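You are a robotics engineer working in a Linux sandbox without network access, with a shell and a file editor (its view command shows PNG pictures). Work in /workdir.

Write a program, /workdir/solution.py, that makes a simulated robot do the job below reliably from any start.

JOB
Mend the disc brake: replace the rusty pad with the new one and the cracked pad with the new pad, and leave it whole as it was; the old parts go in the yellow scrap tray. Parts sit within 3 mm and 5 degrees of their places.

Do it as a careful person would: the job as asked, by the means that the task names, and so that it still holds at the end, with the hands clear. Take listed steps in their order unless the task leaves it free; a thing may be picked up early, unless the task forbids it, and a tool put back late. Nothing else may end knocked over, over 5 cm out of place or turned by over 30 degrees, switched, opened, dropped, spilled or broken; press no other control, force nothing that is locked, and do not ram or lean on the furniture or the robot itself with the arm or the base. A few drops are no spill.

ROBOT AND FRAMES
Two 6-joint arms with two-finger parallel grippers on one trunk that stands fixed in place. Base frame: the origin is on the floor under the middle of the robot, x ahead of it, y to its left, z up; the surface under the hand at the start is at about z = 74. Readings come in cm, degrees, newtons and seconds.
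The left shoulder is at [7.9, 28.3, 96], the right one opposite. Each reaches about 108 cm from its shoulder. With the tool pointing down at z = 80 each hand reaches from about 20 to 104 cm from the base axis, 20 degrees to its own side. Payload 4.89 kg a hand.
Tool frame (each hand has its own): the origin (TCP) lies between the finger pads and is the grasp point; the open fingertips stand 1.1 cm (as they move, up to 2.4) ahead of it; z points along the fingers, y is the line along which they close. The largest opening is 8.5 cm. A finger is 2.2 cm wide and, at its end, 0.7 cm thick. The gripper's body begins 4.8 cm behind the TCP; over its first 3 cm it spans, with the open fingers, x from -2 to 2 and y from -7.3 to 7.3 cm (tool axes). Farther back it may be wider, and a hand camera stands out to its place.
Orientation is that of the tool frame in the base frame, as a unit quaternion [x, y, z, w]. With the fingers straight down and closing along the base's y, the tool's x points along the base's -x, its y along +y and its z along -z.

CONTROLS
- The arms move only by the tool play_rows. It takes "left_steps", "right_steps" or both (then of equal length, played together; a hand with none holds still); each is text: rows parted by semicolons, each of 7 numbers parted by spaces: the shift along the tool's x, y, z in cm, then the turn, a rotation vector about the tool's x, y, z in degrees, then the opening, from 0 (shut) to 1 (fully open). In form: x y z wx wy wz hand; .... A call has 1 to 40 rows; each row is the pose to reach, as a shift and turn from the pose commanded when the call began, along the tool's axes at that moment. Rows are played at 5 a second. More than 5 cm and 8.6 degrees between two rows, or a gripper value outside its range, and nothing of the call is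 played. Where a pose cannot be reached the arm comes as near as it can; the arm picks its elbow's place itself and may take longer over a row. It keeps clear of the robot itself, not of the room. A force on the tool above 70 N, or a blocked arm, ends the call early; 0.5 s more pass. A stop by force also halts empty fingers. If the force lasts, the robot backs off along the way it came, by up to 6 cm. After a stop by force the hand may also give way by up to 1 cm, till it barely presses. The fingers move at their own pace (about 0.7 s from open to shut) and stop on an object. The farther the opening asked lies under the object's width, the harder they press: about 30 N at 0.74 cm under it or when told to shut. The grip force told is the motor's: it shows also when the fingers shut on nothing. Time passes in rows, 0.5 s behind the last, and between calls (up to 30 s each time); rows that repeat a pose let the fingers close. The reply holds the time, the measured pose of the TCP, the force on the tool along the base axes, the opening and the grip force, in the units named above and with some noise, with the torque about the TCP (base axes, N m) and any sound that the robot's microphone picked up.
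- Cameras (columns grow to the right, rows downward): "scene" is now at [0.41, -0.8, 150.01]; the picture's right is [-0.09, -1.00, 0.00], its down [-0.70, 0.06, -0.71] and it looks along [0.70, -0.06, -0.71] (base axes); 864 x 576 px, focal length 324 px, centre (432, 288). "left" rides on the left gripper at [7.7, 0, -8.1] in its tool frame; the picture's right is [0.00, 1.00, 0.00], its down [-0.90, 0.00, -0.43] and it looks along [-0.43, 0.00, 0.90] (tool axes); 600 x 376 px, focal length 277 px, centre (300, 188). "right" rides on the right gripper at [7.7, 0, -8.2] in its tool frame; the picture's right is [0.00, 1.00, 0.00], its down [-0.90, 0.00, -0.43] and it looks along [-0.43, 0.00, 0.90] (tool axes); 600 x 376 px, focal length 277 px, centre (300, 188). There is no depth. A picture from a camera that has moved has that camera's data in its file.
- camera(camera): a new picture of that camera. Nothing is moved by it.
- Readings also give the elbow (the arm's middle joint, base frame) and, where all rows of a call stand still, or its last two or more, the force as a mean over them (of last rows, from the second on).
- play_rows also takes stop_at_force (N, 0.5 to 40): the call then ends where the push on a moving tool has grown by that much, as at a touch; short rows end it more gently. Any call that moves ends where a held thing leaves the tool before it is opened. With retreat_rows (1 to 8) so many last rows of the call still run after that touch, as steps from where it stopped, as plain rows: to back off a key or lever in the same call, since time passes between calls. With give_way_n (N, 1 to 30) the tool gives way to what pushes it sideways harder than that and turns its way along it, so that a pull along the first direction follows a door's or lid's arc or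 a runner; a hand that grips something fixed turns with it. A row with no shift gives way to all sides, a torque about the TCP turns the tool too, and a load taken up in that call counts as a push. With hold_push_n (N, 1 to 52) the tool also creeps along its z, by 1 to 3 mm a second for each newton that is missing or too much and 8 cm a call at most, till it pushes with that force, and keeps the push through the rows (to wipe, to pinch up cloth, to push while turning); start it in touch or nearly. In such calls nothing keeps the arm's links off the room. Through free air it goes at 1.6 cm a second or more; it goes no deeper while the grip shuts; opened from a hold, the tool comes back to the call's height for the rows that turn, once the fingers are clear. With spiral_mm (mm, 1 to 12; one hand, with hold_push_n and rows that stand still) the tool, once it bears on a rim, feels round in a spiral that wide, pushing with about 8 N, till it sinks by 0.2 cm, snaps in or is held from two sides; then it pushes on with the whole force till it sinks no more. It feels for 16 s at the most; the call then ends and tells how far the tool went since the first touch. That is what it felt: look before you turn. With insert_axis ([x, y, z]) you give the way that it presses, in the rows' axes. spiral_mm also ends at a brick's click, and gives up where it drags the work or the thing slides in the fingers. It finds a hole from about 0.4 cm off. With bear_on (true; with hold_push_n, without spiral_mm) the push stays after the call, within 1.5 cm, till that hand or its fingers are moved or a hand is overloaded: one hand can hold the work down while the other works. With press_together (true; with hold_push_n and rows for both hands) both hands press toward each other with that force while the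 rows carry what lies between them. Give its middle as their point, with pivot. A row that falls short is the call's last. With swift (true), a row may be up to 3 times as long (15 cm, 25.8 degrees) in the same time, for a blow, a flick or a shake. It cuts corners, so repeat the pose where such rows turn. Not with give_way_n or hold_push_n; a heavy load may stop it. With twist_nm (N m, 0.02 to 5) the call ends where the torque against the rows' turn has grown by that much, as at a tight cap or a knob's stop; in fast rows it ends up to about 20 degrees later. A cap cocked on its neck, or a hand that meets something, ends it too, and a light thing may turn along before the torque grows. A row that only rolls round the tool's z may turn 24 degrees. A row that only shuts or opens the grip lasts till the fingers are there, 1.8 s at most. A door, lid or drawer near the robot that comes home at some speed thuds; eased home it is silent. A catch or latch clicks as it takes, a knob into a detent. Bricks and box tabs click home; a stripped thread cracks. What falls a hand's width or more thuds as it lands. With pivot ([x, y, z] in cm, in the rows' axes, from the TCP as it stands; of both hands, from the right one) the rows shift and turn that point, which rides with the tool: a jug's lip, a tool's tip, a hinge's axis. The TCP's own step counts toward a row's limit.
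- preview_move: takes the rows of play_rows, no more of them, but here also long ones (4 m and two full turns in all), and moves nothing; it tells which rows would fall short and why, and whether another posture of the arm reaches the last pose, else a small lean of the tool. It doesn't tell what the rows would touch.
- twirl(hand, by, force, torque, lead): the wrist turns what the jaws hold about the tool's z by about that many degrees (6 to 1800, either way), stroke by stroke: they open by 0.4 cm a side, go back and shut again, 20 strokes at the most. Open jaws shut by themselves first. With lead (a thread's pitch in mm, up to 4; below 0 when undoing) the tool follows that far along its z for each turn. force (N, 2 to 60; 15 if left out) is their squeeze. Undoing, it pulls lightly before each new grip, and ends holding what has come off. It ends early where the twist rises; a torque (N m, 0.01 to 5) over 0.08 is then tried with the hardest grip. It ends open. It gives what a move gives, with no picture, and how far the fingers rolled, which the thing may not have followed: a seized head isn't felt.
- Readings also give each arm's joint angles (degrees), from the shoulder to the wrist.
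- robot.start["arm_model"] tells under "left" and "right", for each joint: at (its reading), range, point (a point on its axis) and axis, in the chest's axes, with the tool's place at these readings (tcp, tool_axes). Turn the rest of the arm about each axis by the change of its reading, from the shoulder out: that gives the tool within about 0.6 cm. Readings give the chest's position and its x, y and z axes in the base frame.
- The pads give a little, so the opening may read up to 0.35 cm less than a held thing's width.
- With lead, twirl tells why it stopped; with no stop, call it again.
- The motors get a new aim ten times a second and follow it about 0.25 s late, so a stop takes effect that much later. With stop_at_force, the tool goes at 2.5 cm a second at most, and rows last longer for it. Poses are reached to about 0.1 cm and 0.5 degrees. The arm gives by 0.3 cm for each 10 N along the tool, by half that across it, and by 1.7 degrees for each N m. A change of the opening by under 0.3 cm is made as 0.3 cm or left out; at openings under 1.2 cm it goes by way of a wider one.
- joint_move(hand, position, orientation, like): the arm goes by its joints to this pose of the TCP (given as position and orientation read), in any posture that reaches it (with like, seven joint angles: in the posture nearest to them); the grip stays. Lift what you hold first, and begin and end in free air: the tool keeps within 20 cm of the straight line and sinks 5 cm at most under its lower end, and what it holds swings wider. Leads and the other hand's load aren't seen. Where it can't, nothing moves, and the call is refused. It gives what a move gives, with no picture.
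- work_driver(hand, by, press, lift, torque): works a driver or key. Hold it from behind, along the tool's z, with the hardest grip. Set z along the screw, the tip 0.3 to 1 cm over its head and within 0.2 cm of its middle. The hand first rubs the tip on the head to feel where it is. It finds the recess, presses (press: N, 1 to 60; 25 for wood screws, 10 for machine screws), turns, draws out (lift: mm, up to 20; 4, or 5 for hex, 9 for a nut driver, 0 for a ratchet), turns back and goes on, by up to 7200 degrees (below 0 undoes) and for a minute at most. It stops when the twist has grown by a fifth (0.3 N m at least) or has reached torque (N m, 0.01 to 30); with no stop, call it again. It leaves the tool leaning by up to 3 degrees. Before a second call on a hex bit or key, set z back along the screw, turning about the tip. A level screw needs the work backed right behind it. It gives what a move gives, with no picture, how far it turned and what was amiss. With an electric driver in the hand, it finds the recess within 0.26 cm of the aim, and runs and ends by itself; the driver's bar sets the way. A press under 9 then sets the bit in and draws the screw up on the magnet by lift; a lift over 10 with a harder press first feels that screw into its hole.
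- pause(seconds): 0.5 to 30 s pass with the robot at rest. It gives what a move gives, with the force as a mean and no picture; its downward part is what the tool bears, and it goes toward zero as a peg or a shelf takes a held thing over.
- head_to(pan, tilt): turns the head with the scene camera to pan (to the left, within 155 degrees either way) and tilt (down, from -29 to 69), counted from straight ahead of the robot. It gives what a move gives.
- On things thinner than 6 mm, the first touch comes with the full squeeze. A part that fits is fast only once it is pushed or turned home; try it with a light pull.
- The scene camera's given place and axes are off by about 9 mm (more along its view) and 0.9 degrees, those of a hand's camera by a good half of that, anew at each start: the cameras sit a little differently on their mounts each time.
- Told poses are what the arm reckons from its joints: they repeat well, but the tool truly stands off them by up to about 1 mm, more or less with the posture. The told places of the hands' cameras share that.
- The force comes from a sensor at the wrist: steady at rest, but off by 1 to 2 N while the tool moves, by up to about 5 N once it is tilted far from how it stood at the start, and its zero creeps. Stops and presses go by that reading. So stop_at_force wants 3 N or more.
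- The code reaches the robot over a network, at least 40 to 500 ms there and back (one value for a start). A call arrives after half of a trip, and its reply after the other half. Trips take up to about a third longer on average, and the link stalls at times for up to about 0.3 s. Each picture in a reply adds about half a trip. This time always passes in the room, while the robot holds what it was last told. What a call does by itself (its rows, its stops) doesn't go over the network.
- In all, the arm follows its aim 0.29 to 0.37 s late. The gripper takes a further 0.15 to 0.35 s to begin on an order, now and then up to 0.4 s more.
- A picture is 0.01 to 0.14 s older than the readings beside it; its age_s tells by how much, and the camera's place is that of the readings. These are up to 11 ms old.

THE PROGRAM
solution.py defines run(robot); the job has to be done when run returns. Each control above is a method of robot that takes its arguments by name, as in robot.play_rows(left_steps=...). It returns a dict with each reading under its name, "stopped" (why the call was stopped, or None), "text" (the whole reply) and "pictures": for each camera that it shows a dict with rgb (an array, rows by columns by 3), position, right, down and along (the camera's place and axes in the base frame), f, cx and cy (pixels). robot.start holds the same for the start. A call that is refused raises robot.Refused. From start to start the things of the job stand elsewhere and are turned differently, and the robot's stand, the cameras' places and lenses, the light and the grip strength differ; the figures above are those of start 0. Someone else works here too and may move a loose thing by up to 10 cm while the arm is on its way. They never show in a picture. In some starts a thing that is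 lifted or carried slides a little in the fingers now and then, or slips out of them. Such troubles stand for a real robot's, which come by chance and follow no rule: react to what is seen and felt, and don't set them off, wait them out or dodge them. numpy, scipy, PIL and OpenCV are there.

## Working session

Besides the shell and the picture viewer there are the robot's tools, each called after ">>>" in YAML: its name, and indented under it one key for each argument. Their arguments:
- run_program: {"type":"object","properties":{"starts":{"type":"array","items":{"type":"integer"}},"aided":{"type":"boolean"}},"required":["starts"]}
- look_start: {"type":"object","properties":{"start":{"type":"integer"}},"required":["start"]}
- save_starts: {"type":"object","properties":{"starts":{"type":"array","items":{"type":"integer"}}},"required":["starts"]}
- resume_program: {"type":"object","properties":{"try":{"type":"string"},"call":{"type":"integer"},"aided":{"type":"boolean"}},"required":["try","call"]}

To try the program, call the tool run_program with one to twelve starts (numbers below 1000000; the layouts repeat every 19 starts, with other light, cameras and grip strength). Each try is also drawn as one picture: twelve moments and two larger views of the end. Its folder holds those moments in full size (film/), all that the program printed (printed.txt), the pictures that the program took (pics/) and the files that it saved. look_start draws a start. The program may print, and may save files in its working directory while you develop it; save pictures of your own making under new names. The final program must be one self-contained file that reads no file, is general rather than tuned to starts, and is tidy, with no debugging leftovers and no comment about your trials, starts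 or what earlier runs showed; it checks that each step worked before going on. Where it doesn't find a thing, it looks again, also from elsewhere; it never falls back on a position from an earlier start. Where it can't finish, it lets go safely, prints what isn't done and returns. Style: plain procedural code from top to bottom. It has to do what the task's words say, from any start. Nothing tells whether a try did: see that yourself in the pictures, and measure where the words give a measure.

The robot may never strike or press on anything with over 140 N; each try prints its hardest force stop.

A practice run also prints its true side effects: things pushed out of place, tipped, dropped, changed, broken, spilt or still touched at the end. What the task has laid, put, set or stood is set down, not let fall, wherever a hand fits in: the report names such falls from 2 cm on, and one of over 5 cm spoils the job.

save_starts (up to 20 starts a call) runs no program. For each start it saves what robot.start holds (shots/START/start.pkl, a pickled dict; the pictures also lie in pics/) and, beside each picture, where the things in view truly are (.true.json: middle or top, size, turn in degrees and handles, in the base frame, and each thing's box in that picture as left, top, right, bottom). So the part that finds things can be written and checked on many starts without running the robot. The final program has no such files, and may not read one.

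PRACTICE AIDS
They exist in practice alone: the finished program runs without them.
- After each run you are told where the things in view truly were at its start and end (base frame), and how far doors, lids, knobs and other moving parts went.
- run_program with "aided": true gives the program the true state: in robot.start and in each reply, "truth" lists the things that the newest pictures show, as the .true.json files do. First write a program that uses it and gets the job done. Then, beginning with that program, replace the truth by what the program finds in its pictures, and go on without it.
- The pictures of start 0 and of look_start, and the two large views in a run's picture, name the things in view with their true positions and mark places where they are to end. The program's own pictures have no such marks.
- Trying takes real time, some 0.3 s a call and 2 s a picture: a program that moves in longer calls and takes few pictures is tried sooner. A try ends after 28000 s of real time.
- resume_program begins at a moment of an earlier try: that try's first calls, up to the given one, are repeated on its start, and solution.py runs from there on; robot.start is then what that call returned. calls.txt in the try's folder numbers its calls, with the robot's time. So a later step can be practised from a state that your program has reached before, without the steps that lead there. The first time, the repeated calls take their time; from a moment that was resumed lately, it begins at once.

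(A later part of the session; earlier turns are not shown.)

```bash
cd /workdir; cat src/a_geo.py src/b_models.py
```

```text
"""Replace both pads of the disc brake and put the old ones in the scrap tray.

Lengths are in cm, angles in degrees, forces in N. A place is a 4x4 matrix in
the base frame. The caliper's own axes are u (along the disc), v (along the
pins, away from their heads) and z (up from the table).
"""
import contextlib
import itertools

import cv2
import numpy as np
from scipy.optimize import least_squares
from scipy.spatial.transform import Rotation

TABLE = 74.0
HANDS = ("left", "right")
UP = np.array([0.0, 0.0, 1.0])


class Trouble(Exception):
    """A step could not be done."""


state = {}


# ---------------------------------------------------------------- geometry

def shift(x=0.0, y=0.0, z=0.0):
    place = np.eye(4)
    place[:3, 3] = x, y, z
    return place


def turn(axis, degrees):
    place = np.eye(4)
    place[:3, :3] = Rotation.from_euler(axis, degrees, degrees=True).as_matrix()
    return place


def on_table(x, y, yaw):
    return shift(x, y, TABLE) @ turn("z", yaw)


def flat(place):
    """The x, y and yaw of a place."""
    return np.array([*place[:2, 3], np.degrees(np.arctan2(place[1, 0], place[0, 0]))])


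def apply(place, points):
    return np.asarray(points, float) @ place[:3, :3].T + place[:3, 3]


def inverse(place):
    return np.linalg.inv(place)


def unit(vectors):
    return vectors / np.linalg.norm(vectors, axis=-1, keepdims=True)


def wrap(degrees):
    return (degrees + 180) % 360 - 180


def rotation_vector(matrix):
    return Rotation.from_matrix(matrix[:3, :3]).as_rotvec(degrees=True)


def pointing(heading, pitch=0.0, lean=0.0):
    """Fingers down; tipped toward the heading by pitch, then toward x by lean."""
    return turn("y", -lean) @ turn("z", heading) @ turn("y", 180 - pitch)


# ---------------------------------------------------------------- the things

def box(x, y, z, colour=None):
    """A box by its spans; a single number is a half width. Without colour it only hides."""
    spans = np.array([(-s, s) if np.isscalar(s) else sorted(s) for s in (x, y, z)], float)
    return spans[:, 0], spans[:, 1], colour


def placed(model, place):
    """The boxes of a model after a shift and whole quarter turns."""
    return [box(*apply(place, [low, high]).T, colour) for low, high, colour in model]


def corners(model):
    return np.array([corner for low, high, _ in model for corner in itertools.product(*zip(low, high))])


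def centre(model):
    return (corners(model).min(0) + corners(model).max(0)) / 2


SIDES = (-1, 1)
CALIPER = [
    box(11.24, 5.6, (0.38, 0.8), "blue"),
    *[box(4.53, (s * 2.12, s * 3.39), (7.0, 9.2), "red") for s in SIDES],
    *[box((s * 3.16, s * 4.53), 2.12, (7.0, 9.2), "red") for s in SIDES],
    *[box(4.4, (s * 2.2, s * 4.6), (0.8, 7.0)) for s in SIDES],
    *[box((s * 3.3, s * 4.4), 2.2, (0.8, 7.0)) for s in SIDES],
    *[box(1.8, (s * 4.6, s * 5.6), (2.3, 6.0)) for s in SIDES],
    *[box((s * 1.4, s * 2.6), (-5.2, -3.4), (7.8, 9.0)) for s in SIDES],
    box(10.0, 0.6, (0.8, 3.0)), box(8.3, 0.6, (3.0, 5.2)), box(6.3, 0.6, (5.2, 6.8)),
    box(0.9, 2.1, (9.3, 11.5)),
]
PAD, OLD_PAD = ([box(3.1, 0.25, (0, 6.5), colour), box(0.9, 0.25, (6.5, 8.7), colour),
                 box(2.9, (-1.15, -0.25), (0.1, 5.0), "grey")] for colour in ("blue", "rust"))
IN_RACK = {s: shift(0, s * 3.35, 0.58) @ turn("z", 90 - s * 90) for s in SIDES}
RACK = [box(4.5, 6.0, (0, 2.2), "plain"), *placed(PAD, IN_RACK[-1]), *placed(PAD, IN_RACK[1])]
BLOCK = [box(4.2, 3.1, (0, 1.6), "plain"),
         *[box(x, 3.1, (1.99, 2.0), "bright") for x in ((-4.2, -2.33), (-1.67, 1.67), (2.33, 4.2))]]
TRAY = [
    box(8.8, 6.8, (0, 0.4), "yellow"),
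    *[box((s * 8.7, s * (8.9 + w)), 6.9 + w, z, "yellow") for s in SIDES for w, z in ((0, (0, 2.7)), (0.6, (2.7, 3)))],
    *[box(8.9 + w, (s * 6.7, s * (6.9 + w)), z, "yellow") for s in SIDES for w, z in ((0, (0, 2.7)), (0.6, (2.7, 3)))],
]
SPRING = [box(0.7, 1.5, (0, 3.2), "grey"),
          *[box((s * x, s * 2.8), 1.5, z, "grey") for s in SIDES for x, z in ((0.6, (0, 0.15)), (2.65, (0.15, 0.8)))]]
SPRING_EDGE = [box((s * a, s * b), (1.4, 1.5), z, "grey") for s in SIDES for a, b, z in (
    (0, 0.7, (3.03, 3.2)), (0.53, 0.7, (0, 3.2)), (0.53, 2.8, (0, 0.17)), (2.63, 2.8, (0, 0.8)))]
PIN = [box(0.55, (-1.8, 0), 0.55, "grey"), box(0.26, (0, 6.9), 0.26, "grey")]

# width: where the job grips a part. looks: what shows of it, the half width of its slimmest
# feature, and the tilts about x and y at which it rests on a table. holds: a point, a heading,
# a width and a depth for each way to pick it up. berths: tilts to set it down at, the best first.
PAD_HOLDS = [((0, 0, 4.2), 90, 6.2, 0.8)]
FLAT = [(90, 0), (-90, 0)]
PARTS = {
    "pin": {"model": PIN, "width": 1.2, "looks": [(PIN, 0.22, [(-3, 0)])]},
    "spring": {"model": SPRING, "width": 1.4,
               "looks": [(SPRING, 0.6, [(0, 0), (0, 132)]), (SPRING_EDGE, 0.09, [(90, 0)])],
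               "holds": [((0, 0, 2.0), 90, 1.4, 0.9), ((0, 0, 1.7), 0, 3.0, 1.1)],
               "berths": [[(0, 0)], [(0, 35), (0, -35), (20, 0), (-20, 0)], [*FLAT, (0, 132), (0, -132)]]},
    "old pad": {"model": OLD_PAD, "width": 1.8, "looks": [(OLD_PAD, 1, FLAT)],
                "holds": PAD_HOLDS, "berths": [FLAT, [(0, 0)]]},
    "new pad": {"model": PAD, "width": 1.8, "looks": [(PAD, 1, [*FLAT, (0, 0)])],
                "holds": PAD_HOLDS, "berths": [[(0, 0)], FLAT]},
}
PAD_SEAT = {s: shift(0, s * 1.83, 2.8) @ turn("z", 90 - s * 90) for s in SIDES}
PIN_SEAT = {s: shift(s * 2.0, -3.4, 8.4) for s in SIDES}
SPRING_SEAT = shift(z=7.78)
```

```bash
cd /workdir; cat src/c_see.py
```

```text
# ---------------------------------------------------------------- seeing

def make_view(name, picture, opening):
    """A picture with its camera's told place and one map for each colour."""
    rgb = cv2.GaussianBlur(picture["rgb"].astype(np.float32), (0, 0), 0.6)
    r, g, b = np.moveaxis(rgb + 8, 2, 0)
    ramp = lambda value, low, high: np.clip((value - low) / (high - low), 0, 1)
    warmth = np.log(r / g)
    wood = np.median(warmth[r >= min(1.2, (r / b).max()) * b - 1])
    maps = {
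        "red": ramp((r - g - np.maximum(g - b, 0)) / r, 0.1, 0.45),
        "blue": ramp((b - r) / (b + r), 0.0, 0.25),
        "yellow": ramp(1 - b / np.minimum(r, g), 0.45, 0.65) * ramp(g / r, 0.55, 0.68),
        "grey": ramp(np.hypot(warmth, np.log(g / b)), 0.5, 0.14),
        "rust": ramp(abs(warmth - wood - 0.33), 0.3, 0.05),
        "bright": 3 * np.log(g),
    }
    left, _, right = np.linalg.svd(np.array([picture[k] for k in ("right", "down", "along")]).T)
    told = shift(*picture["position"])
    told[:3, :3] = left @ right
    rows, columns = np.indices(r.shape)
    clear = np.ones(r.shape, np.float32)
    if name in HANDS:
        clear[(rows > 212 + 2 * opening) & (abs(columns - picture["cx"]) > 12 * opening - 22)] = 0
    return {"name": name, "rgb": rgb, "maps": maps, "clear": clear, "told": told,
            "f": picture["f"], "centre": np.array([picture["cx"], picture["cy"]])}


def camera_place(view, mount=None):
    """Where the camera really is: the told place, corrected by the error of its mount."""
    mount = state["mount"][view["name"]] if mount is None else mount
    error = shift(*mount[:3])
    error[:3, :3] = Rotation.from_rotvec(mount[3:], degrees=True).as_matrix()
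    return view["told"] @ error


def pixels_of(view, local):
    return view["centre"] + view["f"] * local[..., :2] / np.maximum(local[..., 2:], 0.1)


def project(view, points, mount=None):
    return pixels_of(view, apply(inverse(camera_place(view, mount)), points))


def sample(image, pixels):
    at = np.clip(pixels.reshape(-1, pixels.shape[-2], 2) - 0.5, -9, 9999).astype(np.float32)
    return cv2.remap(image, at, None, cv2.INTER_LINEAR).reshape(pixels.shape[:-1] + image.shape[2:])


def crossings(model, eye, points):
    """For each sight line and box: where the line enters it (1 is at the point), else infinity."""
    lows, highs = (np.array([part[k] for part in model]) for k in (0, 1))
    lines = (points - eye)[:, None] + 1e-9
    a, b = (lows - eye) / lines, (highs - eye) / lines
    enter, leave = np.minimum(a, b).max(2), np.maximum(a, b).min(2)
    return np.where((enter < leave) & (leave > 0), enter, np.inf)


def in_sight(eye, points, model):
    """Which of a model's points are not hidden behind another known thing."""
    free = np.ones(len(points), bool)
    for name, place in state["places"].items():
        if state["models"][name] is not model:
            local = apply(inverse(place), np.vstack([eye, points]))
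            free &= crossings(state["models"][name], local[0], local[1:]).min(1) > 0.98
    return free


def outline(model, eye, spacing):
    """Points on the visible colour borders of a model, their outward directions and colours."""
    points, outward, owners = [], [], []
    for index, (low, high, colour) in enumerate(model):
        ends, facing = (low, high), (eye < low, eye > high)
        for along, i, j in itertools.product(range(3), (0, 1), (0, 1)) if colour not in (None, "plain") else ():
            a, b = (along + 1) % 3, (along + 2) % 3
            count = int((high[along] - low[along]) / spacing + 0.3)
            if count and facing[i][a] != facing[j][b]:
                edge = np.empty((count, 3))
                edge[:, along] = np.linspace(low[along], high[along], count + 2)[1:-1]
                edge[:, a], edge[:, b] = ends[i][a], ends[j][b]
                side = unit(np.cross(edge - eye, np.eye(3)[along]))
                points.append(edge)
                outward.append(side * np.sign(side[0] @ (edge[0] - (low + high) / 2)))
                owners += [index] * count
    points, outward = np.vstack(points), np.vstack(outward)
    palette = np.array([str(part[2]) for part in model])
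    colours = palette[owners]
    inside, outside = (crossings(model, eye, points + s * outward) for s in (-0.1, 0.1))
    inside[np.arange(len(points)), owners] = outside[np.arange(len(points)), owners] = np.inf
    behind = palette[outside.argmin(1)]
    stands_out = np.isinf(outside.min(1)) | (behind != colours) & (behind != "None")
    keep = (np.minimum(inside, outside).min(1) > 0.985) & stands_out
    return points[keep], outward[keep], colours[keep]


def contrast(view, inner, outer, colours):
    """How much more of its colour each inner pixel shows than its outer partner."""
    result = np.zeros(inner.shape[:-1], np.float32)
    for colour in set(colours):
        mine = colours == colour
        here, there = (sample(view["maps"][colour], pixels[..., mine, :]) for pixels in (inner, outer))
        result[..., mine] = np.clip(here - there, -1, 1)
    return result * sample(view["clear"], inner) * sample(view["clear"], outer)


def search(view, model, guess, reach, sweep, step):
    """The x, y and yaw within reach and sweep of the guess at which the model fits best."""
    radius = max(np.abs([part[k][:2] for part in model for k in (0, 1)]).max(), 4.0)
    best = np.array(guess, float)
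    eye = camera_place(view)[:3, 3]
    pixel = np.linalg.norm(eye - [*best[:2], TABLE]) / view["f"]
    while True:
        turn_step = np.degrees(step / radius) * 1.3
        offsets = step * np.arange(-round(reach / step), round(reach / step) + 1)
        grid = np.array([(x, y, 0) for x in offsets for y in offsets])[:, None]
        found = []
        for yaw in best[2] + turn_step * np.arange(-round(sweep / turn_step), round(sweep / turn_step) + 1):
            place = on_table(*best[:2], yaw)
            points, outward, colours = outline(model, apply(inverse(place), eye), radius / 10)
            width = max(0.8 * step, 1.2 * pixel)
            inner, outer = (project(view, apply(place, points + s * outward) + grid) for s in (-width, width))
            scores = contrast(view, inner, outer, colours).mean(1)
            found.append((scores.max(), *(best[:2] + grid[scores.argmax(), 0, :2]), yaw))
        score, *best = max(found)
        best = np.array(best)
        if step < 1.5 * pixel:
            return best, score
        reach, sweep, step = 1.3 * step, 1.3 * turn_step, step / 2.5


def borders(view, model, place, span):
    """Model points, the pixels where the picture shows their borders, and the borders' normals."""
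    eye = camera_place(view)[:3, 3]
    points, outward, colours = outline(model, apply(inverse(place), eye), 0.3)
    pixels = project(view, apply(place, points))
    clear = sample(view["clear"], pixels[None])[0] * in_sight(eye, apply(place, points + 0.1 * outward), model)
    normals = unit(project(view, apply(place, points + 0.05 * outward)) - pixels)
    steps = np.arange(-span - 1, span + 1.01, 0.25)
    lines = pixels + steps[:, None, None] * normals
    profile = sum(sample(view["rgb"], lines + s * normals[:, ::-1] * [1, -1]) for s in (-1.2, 0, 1.2))
    slope = np.linalg.norm(profile[8:] - profile[:-8], axis=2)
    match = contrast(view, lines[4:-4] - 2 * normals, lines[4:-4] + 2 * normals, colours)
    peak = (slope[1:-1] >= slope[2:]) & (slope[1:-1] >= slope[:-2]) & (slope[1:-1] > 20)
    merit = peak * match[1:-1] * np.sqrt(slope[1:-1])
    i, k = merit.argmax(0) + 1, np.arange(len(points))
    before, top, after = slope[i - 1, k], slope[i, k], slope[i + 1, k]
    offset = steps[i + 4] + 0.125 * (before - after) / np.minimum(before - 2 * top + after, -1e-6)
    seen = peak[i - 1, k] & (match[i, k] * clear > 0.25)
    return points[seen], (pixels + offset[:, None] * normals)[seen], normals[seen], clear.sum()


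def misfit(view, place, found, mount=None):
    points, pixels, normals = found[:3]
    return ((project(view, apply(place, points), mount) - pixels) * normals).sum(1)


def refine(views, model, guess):
    """The place that fits the borders best, and the share of the outline that bears it out."""
    pose = np.array(guess, float)
    for span in (3, 2, 1.5):
        found = [borders(view, model, on_table(*pose), span) for view in views]
        start = pose
        errors = lambda p: np.concatenate(
            [misfit(view, on_table(*p), f) for view, f in zip(views, found)] + [(p - start) * [1, 1, 0.1]])
        pose = least_squares(errors, pose, loss="cauchy", f_scale=span / 4).x
    share = (abs(errors(pose)[:-3]) < 0.8).sum() / max(sum(f[3] for f in found), 30)
    return on_table(*pose), share


def calibrate(views, place):
    """Fit a hand camera's mount error and the caliper's place to several views of it."""
    name = views[0]["name"]
    places = [on_table(*search(view, CALIPER, flat(place), 2.0, 5, 0.5)[0]) for view in views]
    values = np.r_[flat(place), state["mount"][name]]
    for span in (5, 4, 2.5, 1.5, 1.5):
        found = [borders(view, CALIPER, seen_at, span) for view, seen_at in zip(views, places)]
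        errors = lambda p: np.concatenate(
            [misfit(view, on_table(*p[:3]), f, p[3:]) for view, f in zip(views, found)] + [p[3:]])
        values = least_squares(errors, values, loss="cauchy", f_scale=span / 3).x
        state["mount"][name] = values[3:]
        places = [on_table(*values[:3])] * len(views)
    return places[0]



# ---------------------------------------------------------------- seeing a part that lies anyhow

PART_COLOURS = ["blue", "grey", "rust"]
SIGHT_LINES = np.array([turn("z", 137.5 * k) @ turn("y", np.degrees(np.arccos(1 - (k + 0.5) / 150)))
                        for k in range(300)])[:, :3, 2]


def depth_map(view):
    """How far off the known surface is in each pixel; one that could pass for a part counts as nearer."""
    camera = camera_place(view)
    rows, columns = (index[1::2, 1::2] for index in np.indices(view["clear"].shape))
    rays = (np.c_[columns.ravel(), rows.ravel()] - view["centre"]) / view["f"]
    points = np.vstack([camera[:3, 3], apply(camera, np.c_[rays, np.ones(len(rays))])])
    depth = (points[0, 2] - TABLE) / np.maximum(points[0, 2] - points[1:, 2], 1e-3)
    for name, place in state["places"].items():
        local = apply(inverse(place), points)
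        for part in state["models"][name]:
            margin = 1.2 if part[2] in (None, *PART_COLOURS) else 0
            depth = np.minimum(depth, crossings([part], local[0], local[1:])[:, 0] - margin)
    return cv2.resize(depth.reshape(rows.shape).astype(np.float32), view["clear"].shape[::-1], interpolation=cv2.INTER_NEAREST)


def outlines(model):
    """Points, outward directions and colour numbers of a model's outline along each sight line."""
    rows = []
    for line in SIGHT_LINES:
        points, outward, colours = outline(model, 30 * line, 0.25)
        pick = np.linspace(0, len(points) - 1, 96).round().astype(int)
        rows.append((points[pick], outward[pick], np.searchsorted(PART_COLOURS, colours[pick])))
    return [np.array(column) for column in zip(*rows)]


def likeness(views, shapes, poses, inside, outside):
    """For each pose: how well the views differ between just inside and just outside its outline."""
    total = count = 0
    for view in views:
        local = inverse(camera_place(view)) @ poses
        turns, spots = local[:, :3, :3], local[:, :3, 3]
        line = (np.einsum("hij,hi->hj", turns, -spots) @ SIGHT_LINES.T).argmax(1)
        points, outward, colours = (column[line, ::3 if outside > 0.4 else 1] for column in shapes)
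        ends = [(points + s * outward) @ turns.transpose(0, 2, 1) + spots[:, None] for s in (-inside, outside)]
        inner, outer = (pixels_of(view, end) for end in ends)
        seen = sample(view["clear"], inner) * sample(view["clear"], outer) * (ends[0][..., 2] < sample(view["depth"], inner) + 0.3)
        spread = 2 * int((outside - inside) * view["f"] / max(np.median(spots[:, 2]), 10) / 2) + 1
        maps = cv2.dilate(view["stack"], np.ones((spread, spread)))
        colour = np.take_along_axis(sample(maps, inner) - sample(maps, outer), colours[..., None], 2)[..., 0]
        tone = np.minimum(np.linalg.norm(sample(view["tones"], inner) - sample(view["tones"], outer), axis=2), 0.6)
        total, count = total + ((colour + tone / 1.5) * seen).mean(1), count + seen.mean(1)
    return 1.7 * total / (count + 2.1)


def hunt(views, kind, near, reach, spurned=()):
    """The best score and place of a part around a point, resting on the table or leaning on things."""
    for view in views:
        if "depth" not in view:
            view.update(depth=depth_map(view), tones=np.log(view["rgb"] + 20),
                        stack=np.dstack([view["maps"][colour] for colour in PART_COLOURS]))
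    chance, count, found = np.random.default_rng(0), 30000, []
    centred = shift(*-centre(PARTS[kind]["model"]))
    body = placed(PARTS[kind]["model"], centred)
    size = np.linalg.norm(corners(body), axis=1).max()
    floor = lambda poses: TABLE - (poses[:, 2, :3] @ corners(body).T).min(1)
    for model, slim, rests in PARTS[kind]["looks"]:
        shapes = outlines(placed(model, centred))

        def rate(poses, width):
            batches = np.array_split(poses, len(poses) // 4000 + 1)
            scores = np.concatenate([likeness(views, shapes, batch, min(slim, width), width) for batch in batches])
            for spot in spurned:
                scores[np.linalg.norm(poses[:, :3, 3] - spot, axis=1) < 3] = -1
            return scores - 0.004 * np.linalg.norm(poses[:, :2, 3] - near[:2], axis=1)

        for leaning in (False, True):
            poses = np.tile(np.eye(4), (count, 1, 1))
            resting = Rotation.from_euler("xyz", np.c_[chance.choice(rests, count), chance.uniform(0, 360, count)], degrees=True)
            poses[:, :3, :3] = (Rotation.from_quat(chance.normal(size=(count, 4))) if leaning else resting).as_matrix()
            poses[:, :2, 3] = chance.normal(near[:2], reach / 2, (count, 2))
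            poses[:, 2, 3] = floor(poses) + leaning * 10 * chance.random(count) ** 2
            scores = rate(poses, size / 5)
            for keep, rounds, width in ((800, 5, size / 6), (250, 8, size / 9), (50, 14, 0.33), (8, 30, 0.22)):
                poses = poses[np.argsort(-scores)[:keep]]
                for _ in range(rounds):
                    trials = poses.repeat(8, 0)
                    steps = chance.normal(0, width, (8 * keep, 6)) * np.tile(np.linspace(0, 1, 8), keep)[:, None]
                    trials[:, :3, :3] = Rotation.from_rotvec(steps[:, 3:] * (leaning, leaning, 1) * 1.5 / size).as_matrix() @ trials[:, :3, :3]
                    trials[:, :3, 3] += 0.7 * steps[:, :3]
                    trials[:, 2, 3] = np.maximum(leaning * trials[:, 2, 3], floor(trials))
                    scores = rate(trials, width).reshape(keep, 8)
                    poses, scores = trials[8 * np.arange(keep) + scores.argmax(1)], scores.max(1)
            for score, pose in zip(scores, poses):
                trust = 1.05 if not leaning else 1 if clearance(apply(pose, filled(body))) < 1 else 0.7
                found.append((trust * score, pose @ centred))
    return max(found, key=lambda entry: entry[0])
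```

```bash
cd /workdir; cat src/d_arm.py src/e_find.py
```

```text
# ---------------------------------------------------------------- reach and room

GAP = 1.35


def joints_for(hand, place):
    """The six joint angles that put the tool at a place, or None."""
    arm = state["arms"][hand]
    bearing = np.degrees(np.arctan2(*(place[:3, 3] - arm["point"][0])[1::-1]))
    angles = arm["at"].copy()
    angles[0] = arm["axis"][0, 2] * bearing - 12
    angles[5] = angles[0] - arm["axis"][0, 2] * split(place)[1]
    for _ in range(30):
        chain, axes, points = np.eye(4), [], []
        for axis, point, change in zip(arm["axis"], arm["point"], np.radians(angles - arm["at"])):
            axes.append(chain[:3, :3] @ axis)
            points.append(apply(chain, point))
            joint = np.eye(4)
            joint[:3, :3] = cv2.Rodrigues(axis * change)[0]
            joint[:3, 3] = point - joint[:3, :3] @ point
            chain = chain @ joint
        now, axes = chain @ arm["tool"], np.array(axes)
        error = np.r_[place[:3, 3] - now[:3, 3], 20 * np.radians(rotation_vector(place @ inverse(now)))]
        if np.linalg.norm(error) < 0.05:
            angles[5] = wrap(angles[5])
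            return angles
        jacobian = np.r_[np.cross(axes, now[:3, 3] - points).T, 20 * axes.T]
        change = np.degrees(np.linalg.solve(jacobian.T @ jacobian + 0.5 * np.eye(6), jacobian.T @ error))
        angles += change * min(1, 20 / abs(change).max())
    return None


def ease(hand, places):
    """Degrees by which the arm stays off its limits and its stretched postures at these places."""
    least, limits = 90, state["arms"][hand]["range"]
    for place in places:
        angles = joints_for(hand, place)
        if angles is None:
            return -1
        least = min(least, angles[2], 80 - abs(angles[4] - 90) + 10,
                    2 * (angles - limits[:, 0])[[0, 1, 3, 5]].min(), 2 * (limits[:, 1] - angles).min())
    return least


def fingertips(width):
    """How far the fingertips stand ahead of the tool's origin at this opening."""
    return 2.4 - 1.3 * (max(width, 0) / 8.5) ** 2.4


def hand_shape(width):
    """Points over the fingers, body and camera of a hand about to grip this width, in its tool frame."""
    half = (width + GAP) / 2
    parts = [box(2.0, 6.3 + min(half / 4, 1), (-7.8, -4.8)), box(1.8, 4.5 + half / 1.6, (-4.8, -3.2)),
             box(4.0, 4.5, (-20, -7.8)), box((4, 10.2), 2.4, (-11.5, -7.2))]
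    for s in SIDES:
        parts += [box(1.1, (s * half, s * (half + 0.75)), (0.8, fingertips(width))),
                  box(1.1, (s * half, s * (half + 1.4)), (-1.6, 0.8)),
                  box(1.6, (s * half, s * (half + 2.6)), (-3.2, -1.6))]
    return filled(parts)


def filled(model):
    spans = [[np.linspace(a, b, min(int((b - a) / 0.6) + 2, 7)) for a, b in zip(low, high)] for low, high, _ in model]
    return np.vstack([list(itertools.product(*s)) for s in spans])


def clearance(points, skip=()):
    """The least distance from these points to the known things; inside one, the depth under its top."""
    least = 99.0
    for name, place in state["places"].items():
        if name not in skip:
            lows, highs = (np.array([part[k] for part in state["models"][name]]) for k in (0, 1))
            local = apply(inverse(place), points)[:, None]
            gaps = np.linalg.norm(np.maximum(np.maximum(lows - local, local - highs), 0), axis=2)
            least = min(least, np.where(gaps > 0, gaps, (local - highs)[..., 2]).min())
    return least


def room(places, width, skip=()):
    """How far a hand at these places keeps from the table and the things on it."""
    points = np.vstack([apply(place, hand_shape(width)) for place in places])
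    return min(clearance(points, skip), points[:, 2].min() - TABLE)


def choose(options, what):
    """The first of (choice, hand, places, room) that is comfortable, else the least awkward."""
    best = (0, None)
    for choice, hand, places, gap in options:
        merit = min(gap / 0.6, 1) if gap > 0.6 * best[0] else 0
        merit = merit and min(merit, (ease(hand, places) - 6) / 22)
        if merit >= 1:
            return choice
        best = max(best, (merit, choice), key=lambda entry: entry[0])
    if best[1] is None:
        raise Trouble(f"no arm has the reach and the room to {what}")
    return best[1]


def load_shape(hand):
    """Points over the part that a hand holds, in its tool frame."""
    held = state["held"][hand]
    return apply(held["at"], filled(PARTS[held["kind"]]["model"])) if held else np.zeros((0, 3))


def raised(hand, place):
    """The place, lifted until the hand and its load would pass over everything."""
    points = np.vstack([hand_shape(8.5 * state["grip"][hand] - GAP), load_shape(hand)])
    return shift(z=max(0, TABLE + 13 - apply(place, points)[:, 2].min())) @ place


# ---------------------------------------------------------------- moving

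def reading(hand, name):
    return np.array(state["reply"][f"{hand}_{name}"])


def tool(hand):
    place = shift(*reading(hand, "position"))
    place[:3, :3] = Rotation.from_quat(reading(hand, "orientation")).as_matrix()
    return place


def load_on(hand, axes):
    """Force and torque on the tool, along the axes of a place."""
    force = state["reply"].get(f"{hand}_mean force", reading(hand, "force"))
    return np.array([force, reading(hand, "torque")]) @ axes[:3, :3]


def split(place):
    """A tool's orientation as its tilt from straight down and its heading."""
    axis = np.cross(-UP, place[:3, 2])
    tilt = axis * np.arccos(np.clip(-place[2, 2], -1, 1)) / max(np.linalg.norm(axis), 1e-9)
    upright = Rotation.from_rotvec(-tilt).apply(-place[:3, 0])
    return tilt, np.degrees(np.arctan2(upright[1], upright[0]))


def play(hand, rows, **options):
    """Play rows of shift and turn; False if a touch ended them early."""
    text = ";".join(" ".join(f"{value:.4f}" for value in (*row, state["grip"][hand])) for row in rows)
    try:
        state["reply"] = state["robot"].play_rows(**{f"{hand}_steps": text}, **options)
    except state["robot"].Refused as refusal:
        raise Trouble(f"a move was refused ({refusal})") from None
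    stopped = state["reply"]["stopped"]
    state["snapped"] |= "snap" in state["reply"]["text"]
    if state["held"][hand]:
        state["astray"] = (tool(hand) @ state["held"][hand]["at"])[:3, 3]
        if reading(hand, "opening") < 0.25 or "left the tool" in (stopped or ""):
            kind, state["held"][hand] = state["held"][hand]["kind"], None
            raise Trouble(f"the {kind} slipped out of the fingers")
    if stopped and "stop_at_force" not in options:
        raise Trouble(stopped)
    return not stopped


def move(hand, goal, step=4.0, guard=None, rest=2):
    """Go straight to the goal; with a guard, stop at a touch of that force and return False."""
    start = tool(hand)
    (tilt_from, heading), (tilt_to, final) = split(start), split(goal)
    swing = wrap(final - heading)
    angles = joints_for(hand, goal) if abs(swing) > 20 else None
    if angles is not None:
        now = reading(hand, "joint angles")
        by_joints = state["arms"][hand]["axis"][0, 2] * (angles[0] - angles[5] - now[0] + now[6])
        swing += 360 * round((by_joints - swing) / 360)
    angle = abs(swing) + np.degrees(np.linalg.norm(tilt_to - tilt_from))
    distance = np.linalg.norm(goal[:3, 3] - start[:3, 3])
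    needed = max(distance / step, angle / min(8, 12 * step))
    legs = int(needed / 22) + 1
    count = int(np.ceil(1.5 * needed / legs + 0.01))
    last = start
    for leg in range(legs):
        rows, back = [], inverse(last)
        for t in np.arange(1, count + 1) / count:
            t = (leg + t * t * (3 - 2 * t)) / legs
            last = shift(*start[:3, 3] + t * (goal - start)[:3, 3])
            last[:3, :3] = Rotation.from_rotvec(tilt_from + t * (tilt_to - tilt_from)).as_matrix()
            last = last @ pointing(heading + t * swing)
            rows.append([*(back @ last)[:3, 3], *rotation_vector(back @ last)])
        if not play(hand, rows + rows[-1:] * rest, **({"stop_at_force": guard} if guard else {})):
            return False
    return True


def settle(hand, goal, step=4.0, within=0.15):
    """Go through free air to the goal and take out what is left of the error."""
    for _ in range(3):
        move(hand, goal, step, rest=3)
        error = inverse(goal) @ tool(hand)
        off = max(np.linalg.norm(error[:3, 3]), np.linalg.norm(rotation_vector(error)) / 5)
        if off < within:
            break
    if off > 0.5 + within:
        raise Trouble(f"the {hand} arm fell short of a pose")


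def travel(hand, goal, within=0.3):
    """Go up, over the things on the table and down to the goal."""
    start = tool(hand)
    between = inverse(start) @ goal
    if np.linalg.norm((goal - start)[:2, 3]) > 1.5 or np.linalg.norm(rotation_vector(between)) > 6:
        for place, high in ((start, raised(hand, start)), (goal, raised(hand, goal))):
            if high[2, 3] > place[2, 3] + 0.3:
                move(hand, high, rest=0)
    settle(hand, goal, within=within)


def nudge(hand, axes, offset, **options):
    """Move the tool by an offset along the axes of a place."""
    return move(hand, shift(*axes[:3, :3] @ offset) @ tool(hand), **options)


def set_fingers(hand, opening):
    if state["grip"][hand] != opening / 8.5:
        state["grip"][hand] = opening / 8.5
        play(hand, [np.zeros(6)] * 6)


def park(hand):
    place = shift(50, 46 if hand == "left" else -46, TABLE + 33) @ pointing(0)
    if np.linalg.norm((tool(hand) - place)[:3, 3]) > 2:
        travel(hand, place, within=1)


# ---------------------------------------------------------------- finding

SEARCH_STEP = {"caliper": 1.0, "tray": 1.0, "rack": 0.5, "block": 0.4, "spring": 0.3}
SEARCH_SWEEP = {"caliper": 60, "tray": 90, "rack": 20, "block": 10, "spring": 90}


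def look(name):
    picture = state["robot"].camera(camera=name)["pictures"][name]
    view = make_view(name, picture, reading(name, "opening") if name in HANDS else 0)
    if state["held"].get(name):
        pixels = project(view, apply(tool(name), load_shape(name)))
        cv2.fillConvexPoly(view["clear"], cv2.convexHull(pixels.astype(np.int32)), 0)
    return view


def scan(name, near, reach, view=None):
    """Find a thing with the head camera; turn the head and look wider where it doesn't show."""
    for attempt, pan in enumerate((None, 0, 14, -14)):
        if attempt:
            bearing = np.degrees(np.arctan2(near[1], near[0]))
            state["reply"] = state["robot"].head_to(pan=bearing + pan, tilt=42)
        if attempt or view is None:
            view = look("scene")
        pose, score = search(view, state["models"][name], (*near, 0), reach + 5 * attempt,
                             SEARCH_SWEEP[name], 1.3 * SEARCH_STEP[name])
        if score > 0.3:
            state["places"][name] = on_table(*pose)
            return
    raise Trouble(f"the {name} is not to be seen")


def best_fit(view, name, near):
    """The place near another at which a hand camera's view shows a thing, or None."""
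    model = state["models"][name]
    guesses = [search(view, model, flat(near), *window)[0] for window in ((0.8, 2, 0.25), (11, 25, SEARCH_STEP[name]))]
    close, far = (refine([view], model, guess) for guess in guesses)
    place, share = far if far[1] > close[1] + 0.12 else close
    return place if share > 0.3 else None


def agree(place, other_place, distance, degrees):
    return place is not None and (abs(flat(inverse(other_place) @ place)) < (distance, distance, degrees)).all()


def sight(view, name):
    """Update a thing's place from a view; False if the view doesn't show it."""
    place = best_fit(view, name, state["places"][name])
    if place is None:
        return False
    if name == "tray" and "old pad" in state["places"]:
        state["places"]["old pad"] = place @ inverse(state["places"]["tray"]) @ state["places"]["old pad"]
    state["places"][name] = place
    return True


def middle(name):
    top = max(high[2] for _, high, colour in state["models"][name] if colour)
    return apply(state["places"][name], (0, 0, 0.8 * top))


def viewpoint(hand, target, distance, swing=0, pitch=0, side=0):
    """A pose from which the hand's camera sees a point clear of the fingers."""
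    bearing = np.degrees(np.arctan2(*(target - state["arms"][hand]["point"][0])[1::-1]))

    def options():
        for lean, extra in itertools.product((0, 10, 20, 30, 40, 50), range(0, 20, 2)):
            back = shift(0.24 * (distance + extra) - 7.7, side, 8.1 - 0.97 * (distance + extra))
            pose = shift(*target) @ turn("z", bearing) @ pointing(swing, pitch, lean) @ back
            if raised(hand, pose)[2, 3] == pose[2, 3]:
                yield pose, hand, [pose], 1
    return choose(options(), "take a look")


def locate(hand, name):
    """Find a thing afresh with a hand's camera, from several sides if need be."""
    for attempt, swing in enumerate((0, 45, -45, 0)):
        if attempt == 2:
            park(hand)
            scan(name, state["places"][name][:2, 3], 15)
        travel(hand, viewpoint(hand, middle(name), 24 + 2 * attempt, swing), within=1)
        if sight(look(hand), name):
            return
    raise Trouble(f"the {name} is not to be seen")


def hover(hand, name, pose):
    """Bring the hand to a pose in a thing's own axes; give the thing's place as seen from there."""
    slant = np.degrees(np.arccos(-pose[2, :3] @ (-0.43, 0, 0.9)))
    pose = pose @ turn("y", max(0, slant - 58))
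    for _ in range(4):
        before = state["places"][name]
        travel(hand, before @ pose)
        if not sight(look(hand), name):
            locate(hand, name)
        elif agree(state["places"][name], before, 1.2, 5):
            return state["places"][name]
    raise Trouble(f"the {name} can't be made out from close by")


def look_round(hand, target, stands):
    """Views of a point from those of the stands that the hand can reach."""
    views = []
    for stand in stands:
        with contextlib.suppress(Trouble):
            travel(hand, viewpoint(hand, target, *stand), within=1)
            views.append(look(hand))
    return views


def calibrate_hand(hand):
    """Look at the caliper from several sides, to learn how the hand's camera sits on its mount."""
    for _ in range(3):
        locate(hand, "caliper")
        views = look_round(hand, middle("caliper"), (
            (26, 0, 0, 0), (15, 0, -5, 0), (21, 75, 0, 9), (16, 75, 20, -4), (21, -75, 0, -9), (16, -75, 20, 4)))
        if len(views) > 2:
            place = calibrate(views, state["places"]["caliper"])
            fits = [fit for fit in (best_fit(view, "caliper", place) for view in views) if fit is not None]
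            if len(fits) >= max(3, len(views) - 1) and all(agree(fit, place, 0.6, 3) for fit in fits):
                state["places"]["caliper"] = place
                return
        state["mount"][hand] = np.zeros(6)
    raise Trouble(f"the {hand} camera's views of the caliper don't agree")


def survey():
    """Find the brake and, around it, the rack, the pin block and the tray."""
    for hand in HANDS:
        park(hand)
    view = look("scene")
    scan("caliper", (80, 0), 36, view)
    for name, offset, reach in (("rack", (0, 18), 18), ("block", (-6, -14), 16), ("tray", (0, -28), 26)):
        scan(name, state["places"]["caliper"][:2, 3] + offset, reach, view)
    for hand, others in (("left", ["rack"]), ("right", ["tray", "block"])):
        calibrate_hand(hand)
        for name in others:
            locate(hand, name)
        park(hand)



def study(spot, distance):
    """Three views of a spot on the table, by the hand on its side."""
    hand = HANDS[int(spot[1] < 4)]
    park(other(hand))
    travel(hand, raised(hand, tool(hand)), within=1)
    set_fingers(hand, 8.5)
    return look_round(hand, spot, [(distance, 0, 0), (distance - 2, 75, 15), (distance - 2, -75, 15)])


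def find_part(kind, spots):
    """Search around each spot for a part, and make sure of it from close by; None if it doesn't show."""
    spurned = []
    for x, y, *_ in spots:
        views = study(np.array([x, y, TABLE + 2]), 42)
        for _ in range(3 if views else 0):
            score, place = hunt(views, kind, np.array([x, y]), 20, spurned)
            if score < 0.42:
                break
            spot = apply(place, centre(PARTS[kind]["model"]))
            close = study(spot, 27)
            score, place = hunt(close or views, kind, spot, 3)
            if score > 0.66:
                return place
            spurned.append(spot)
    return None
```

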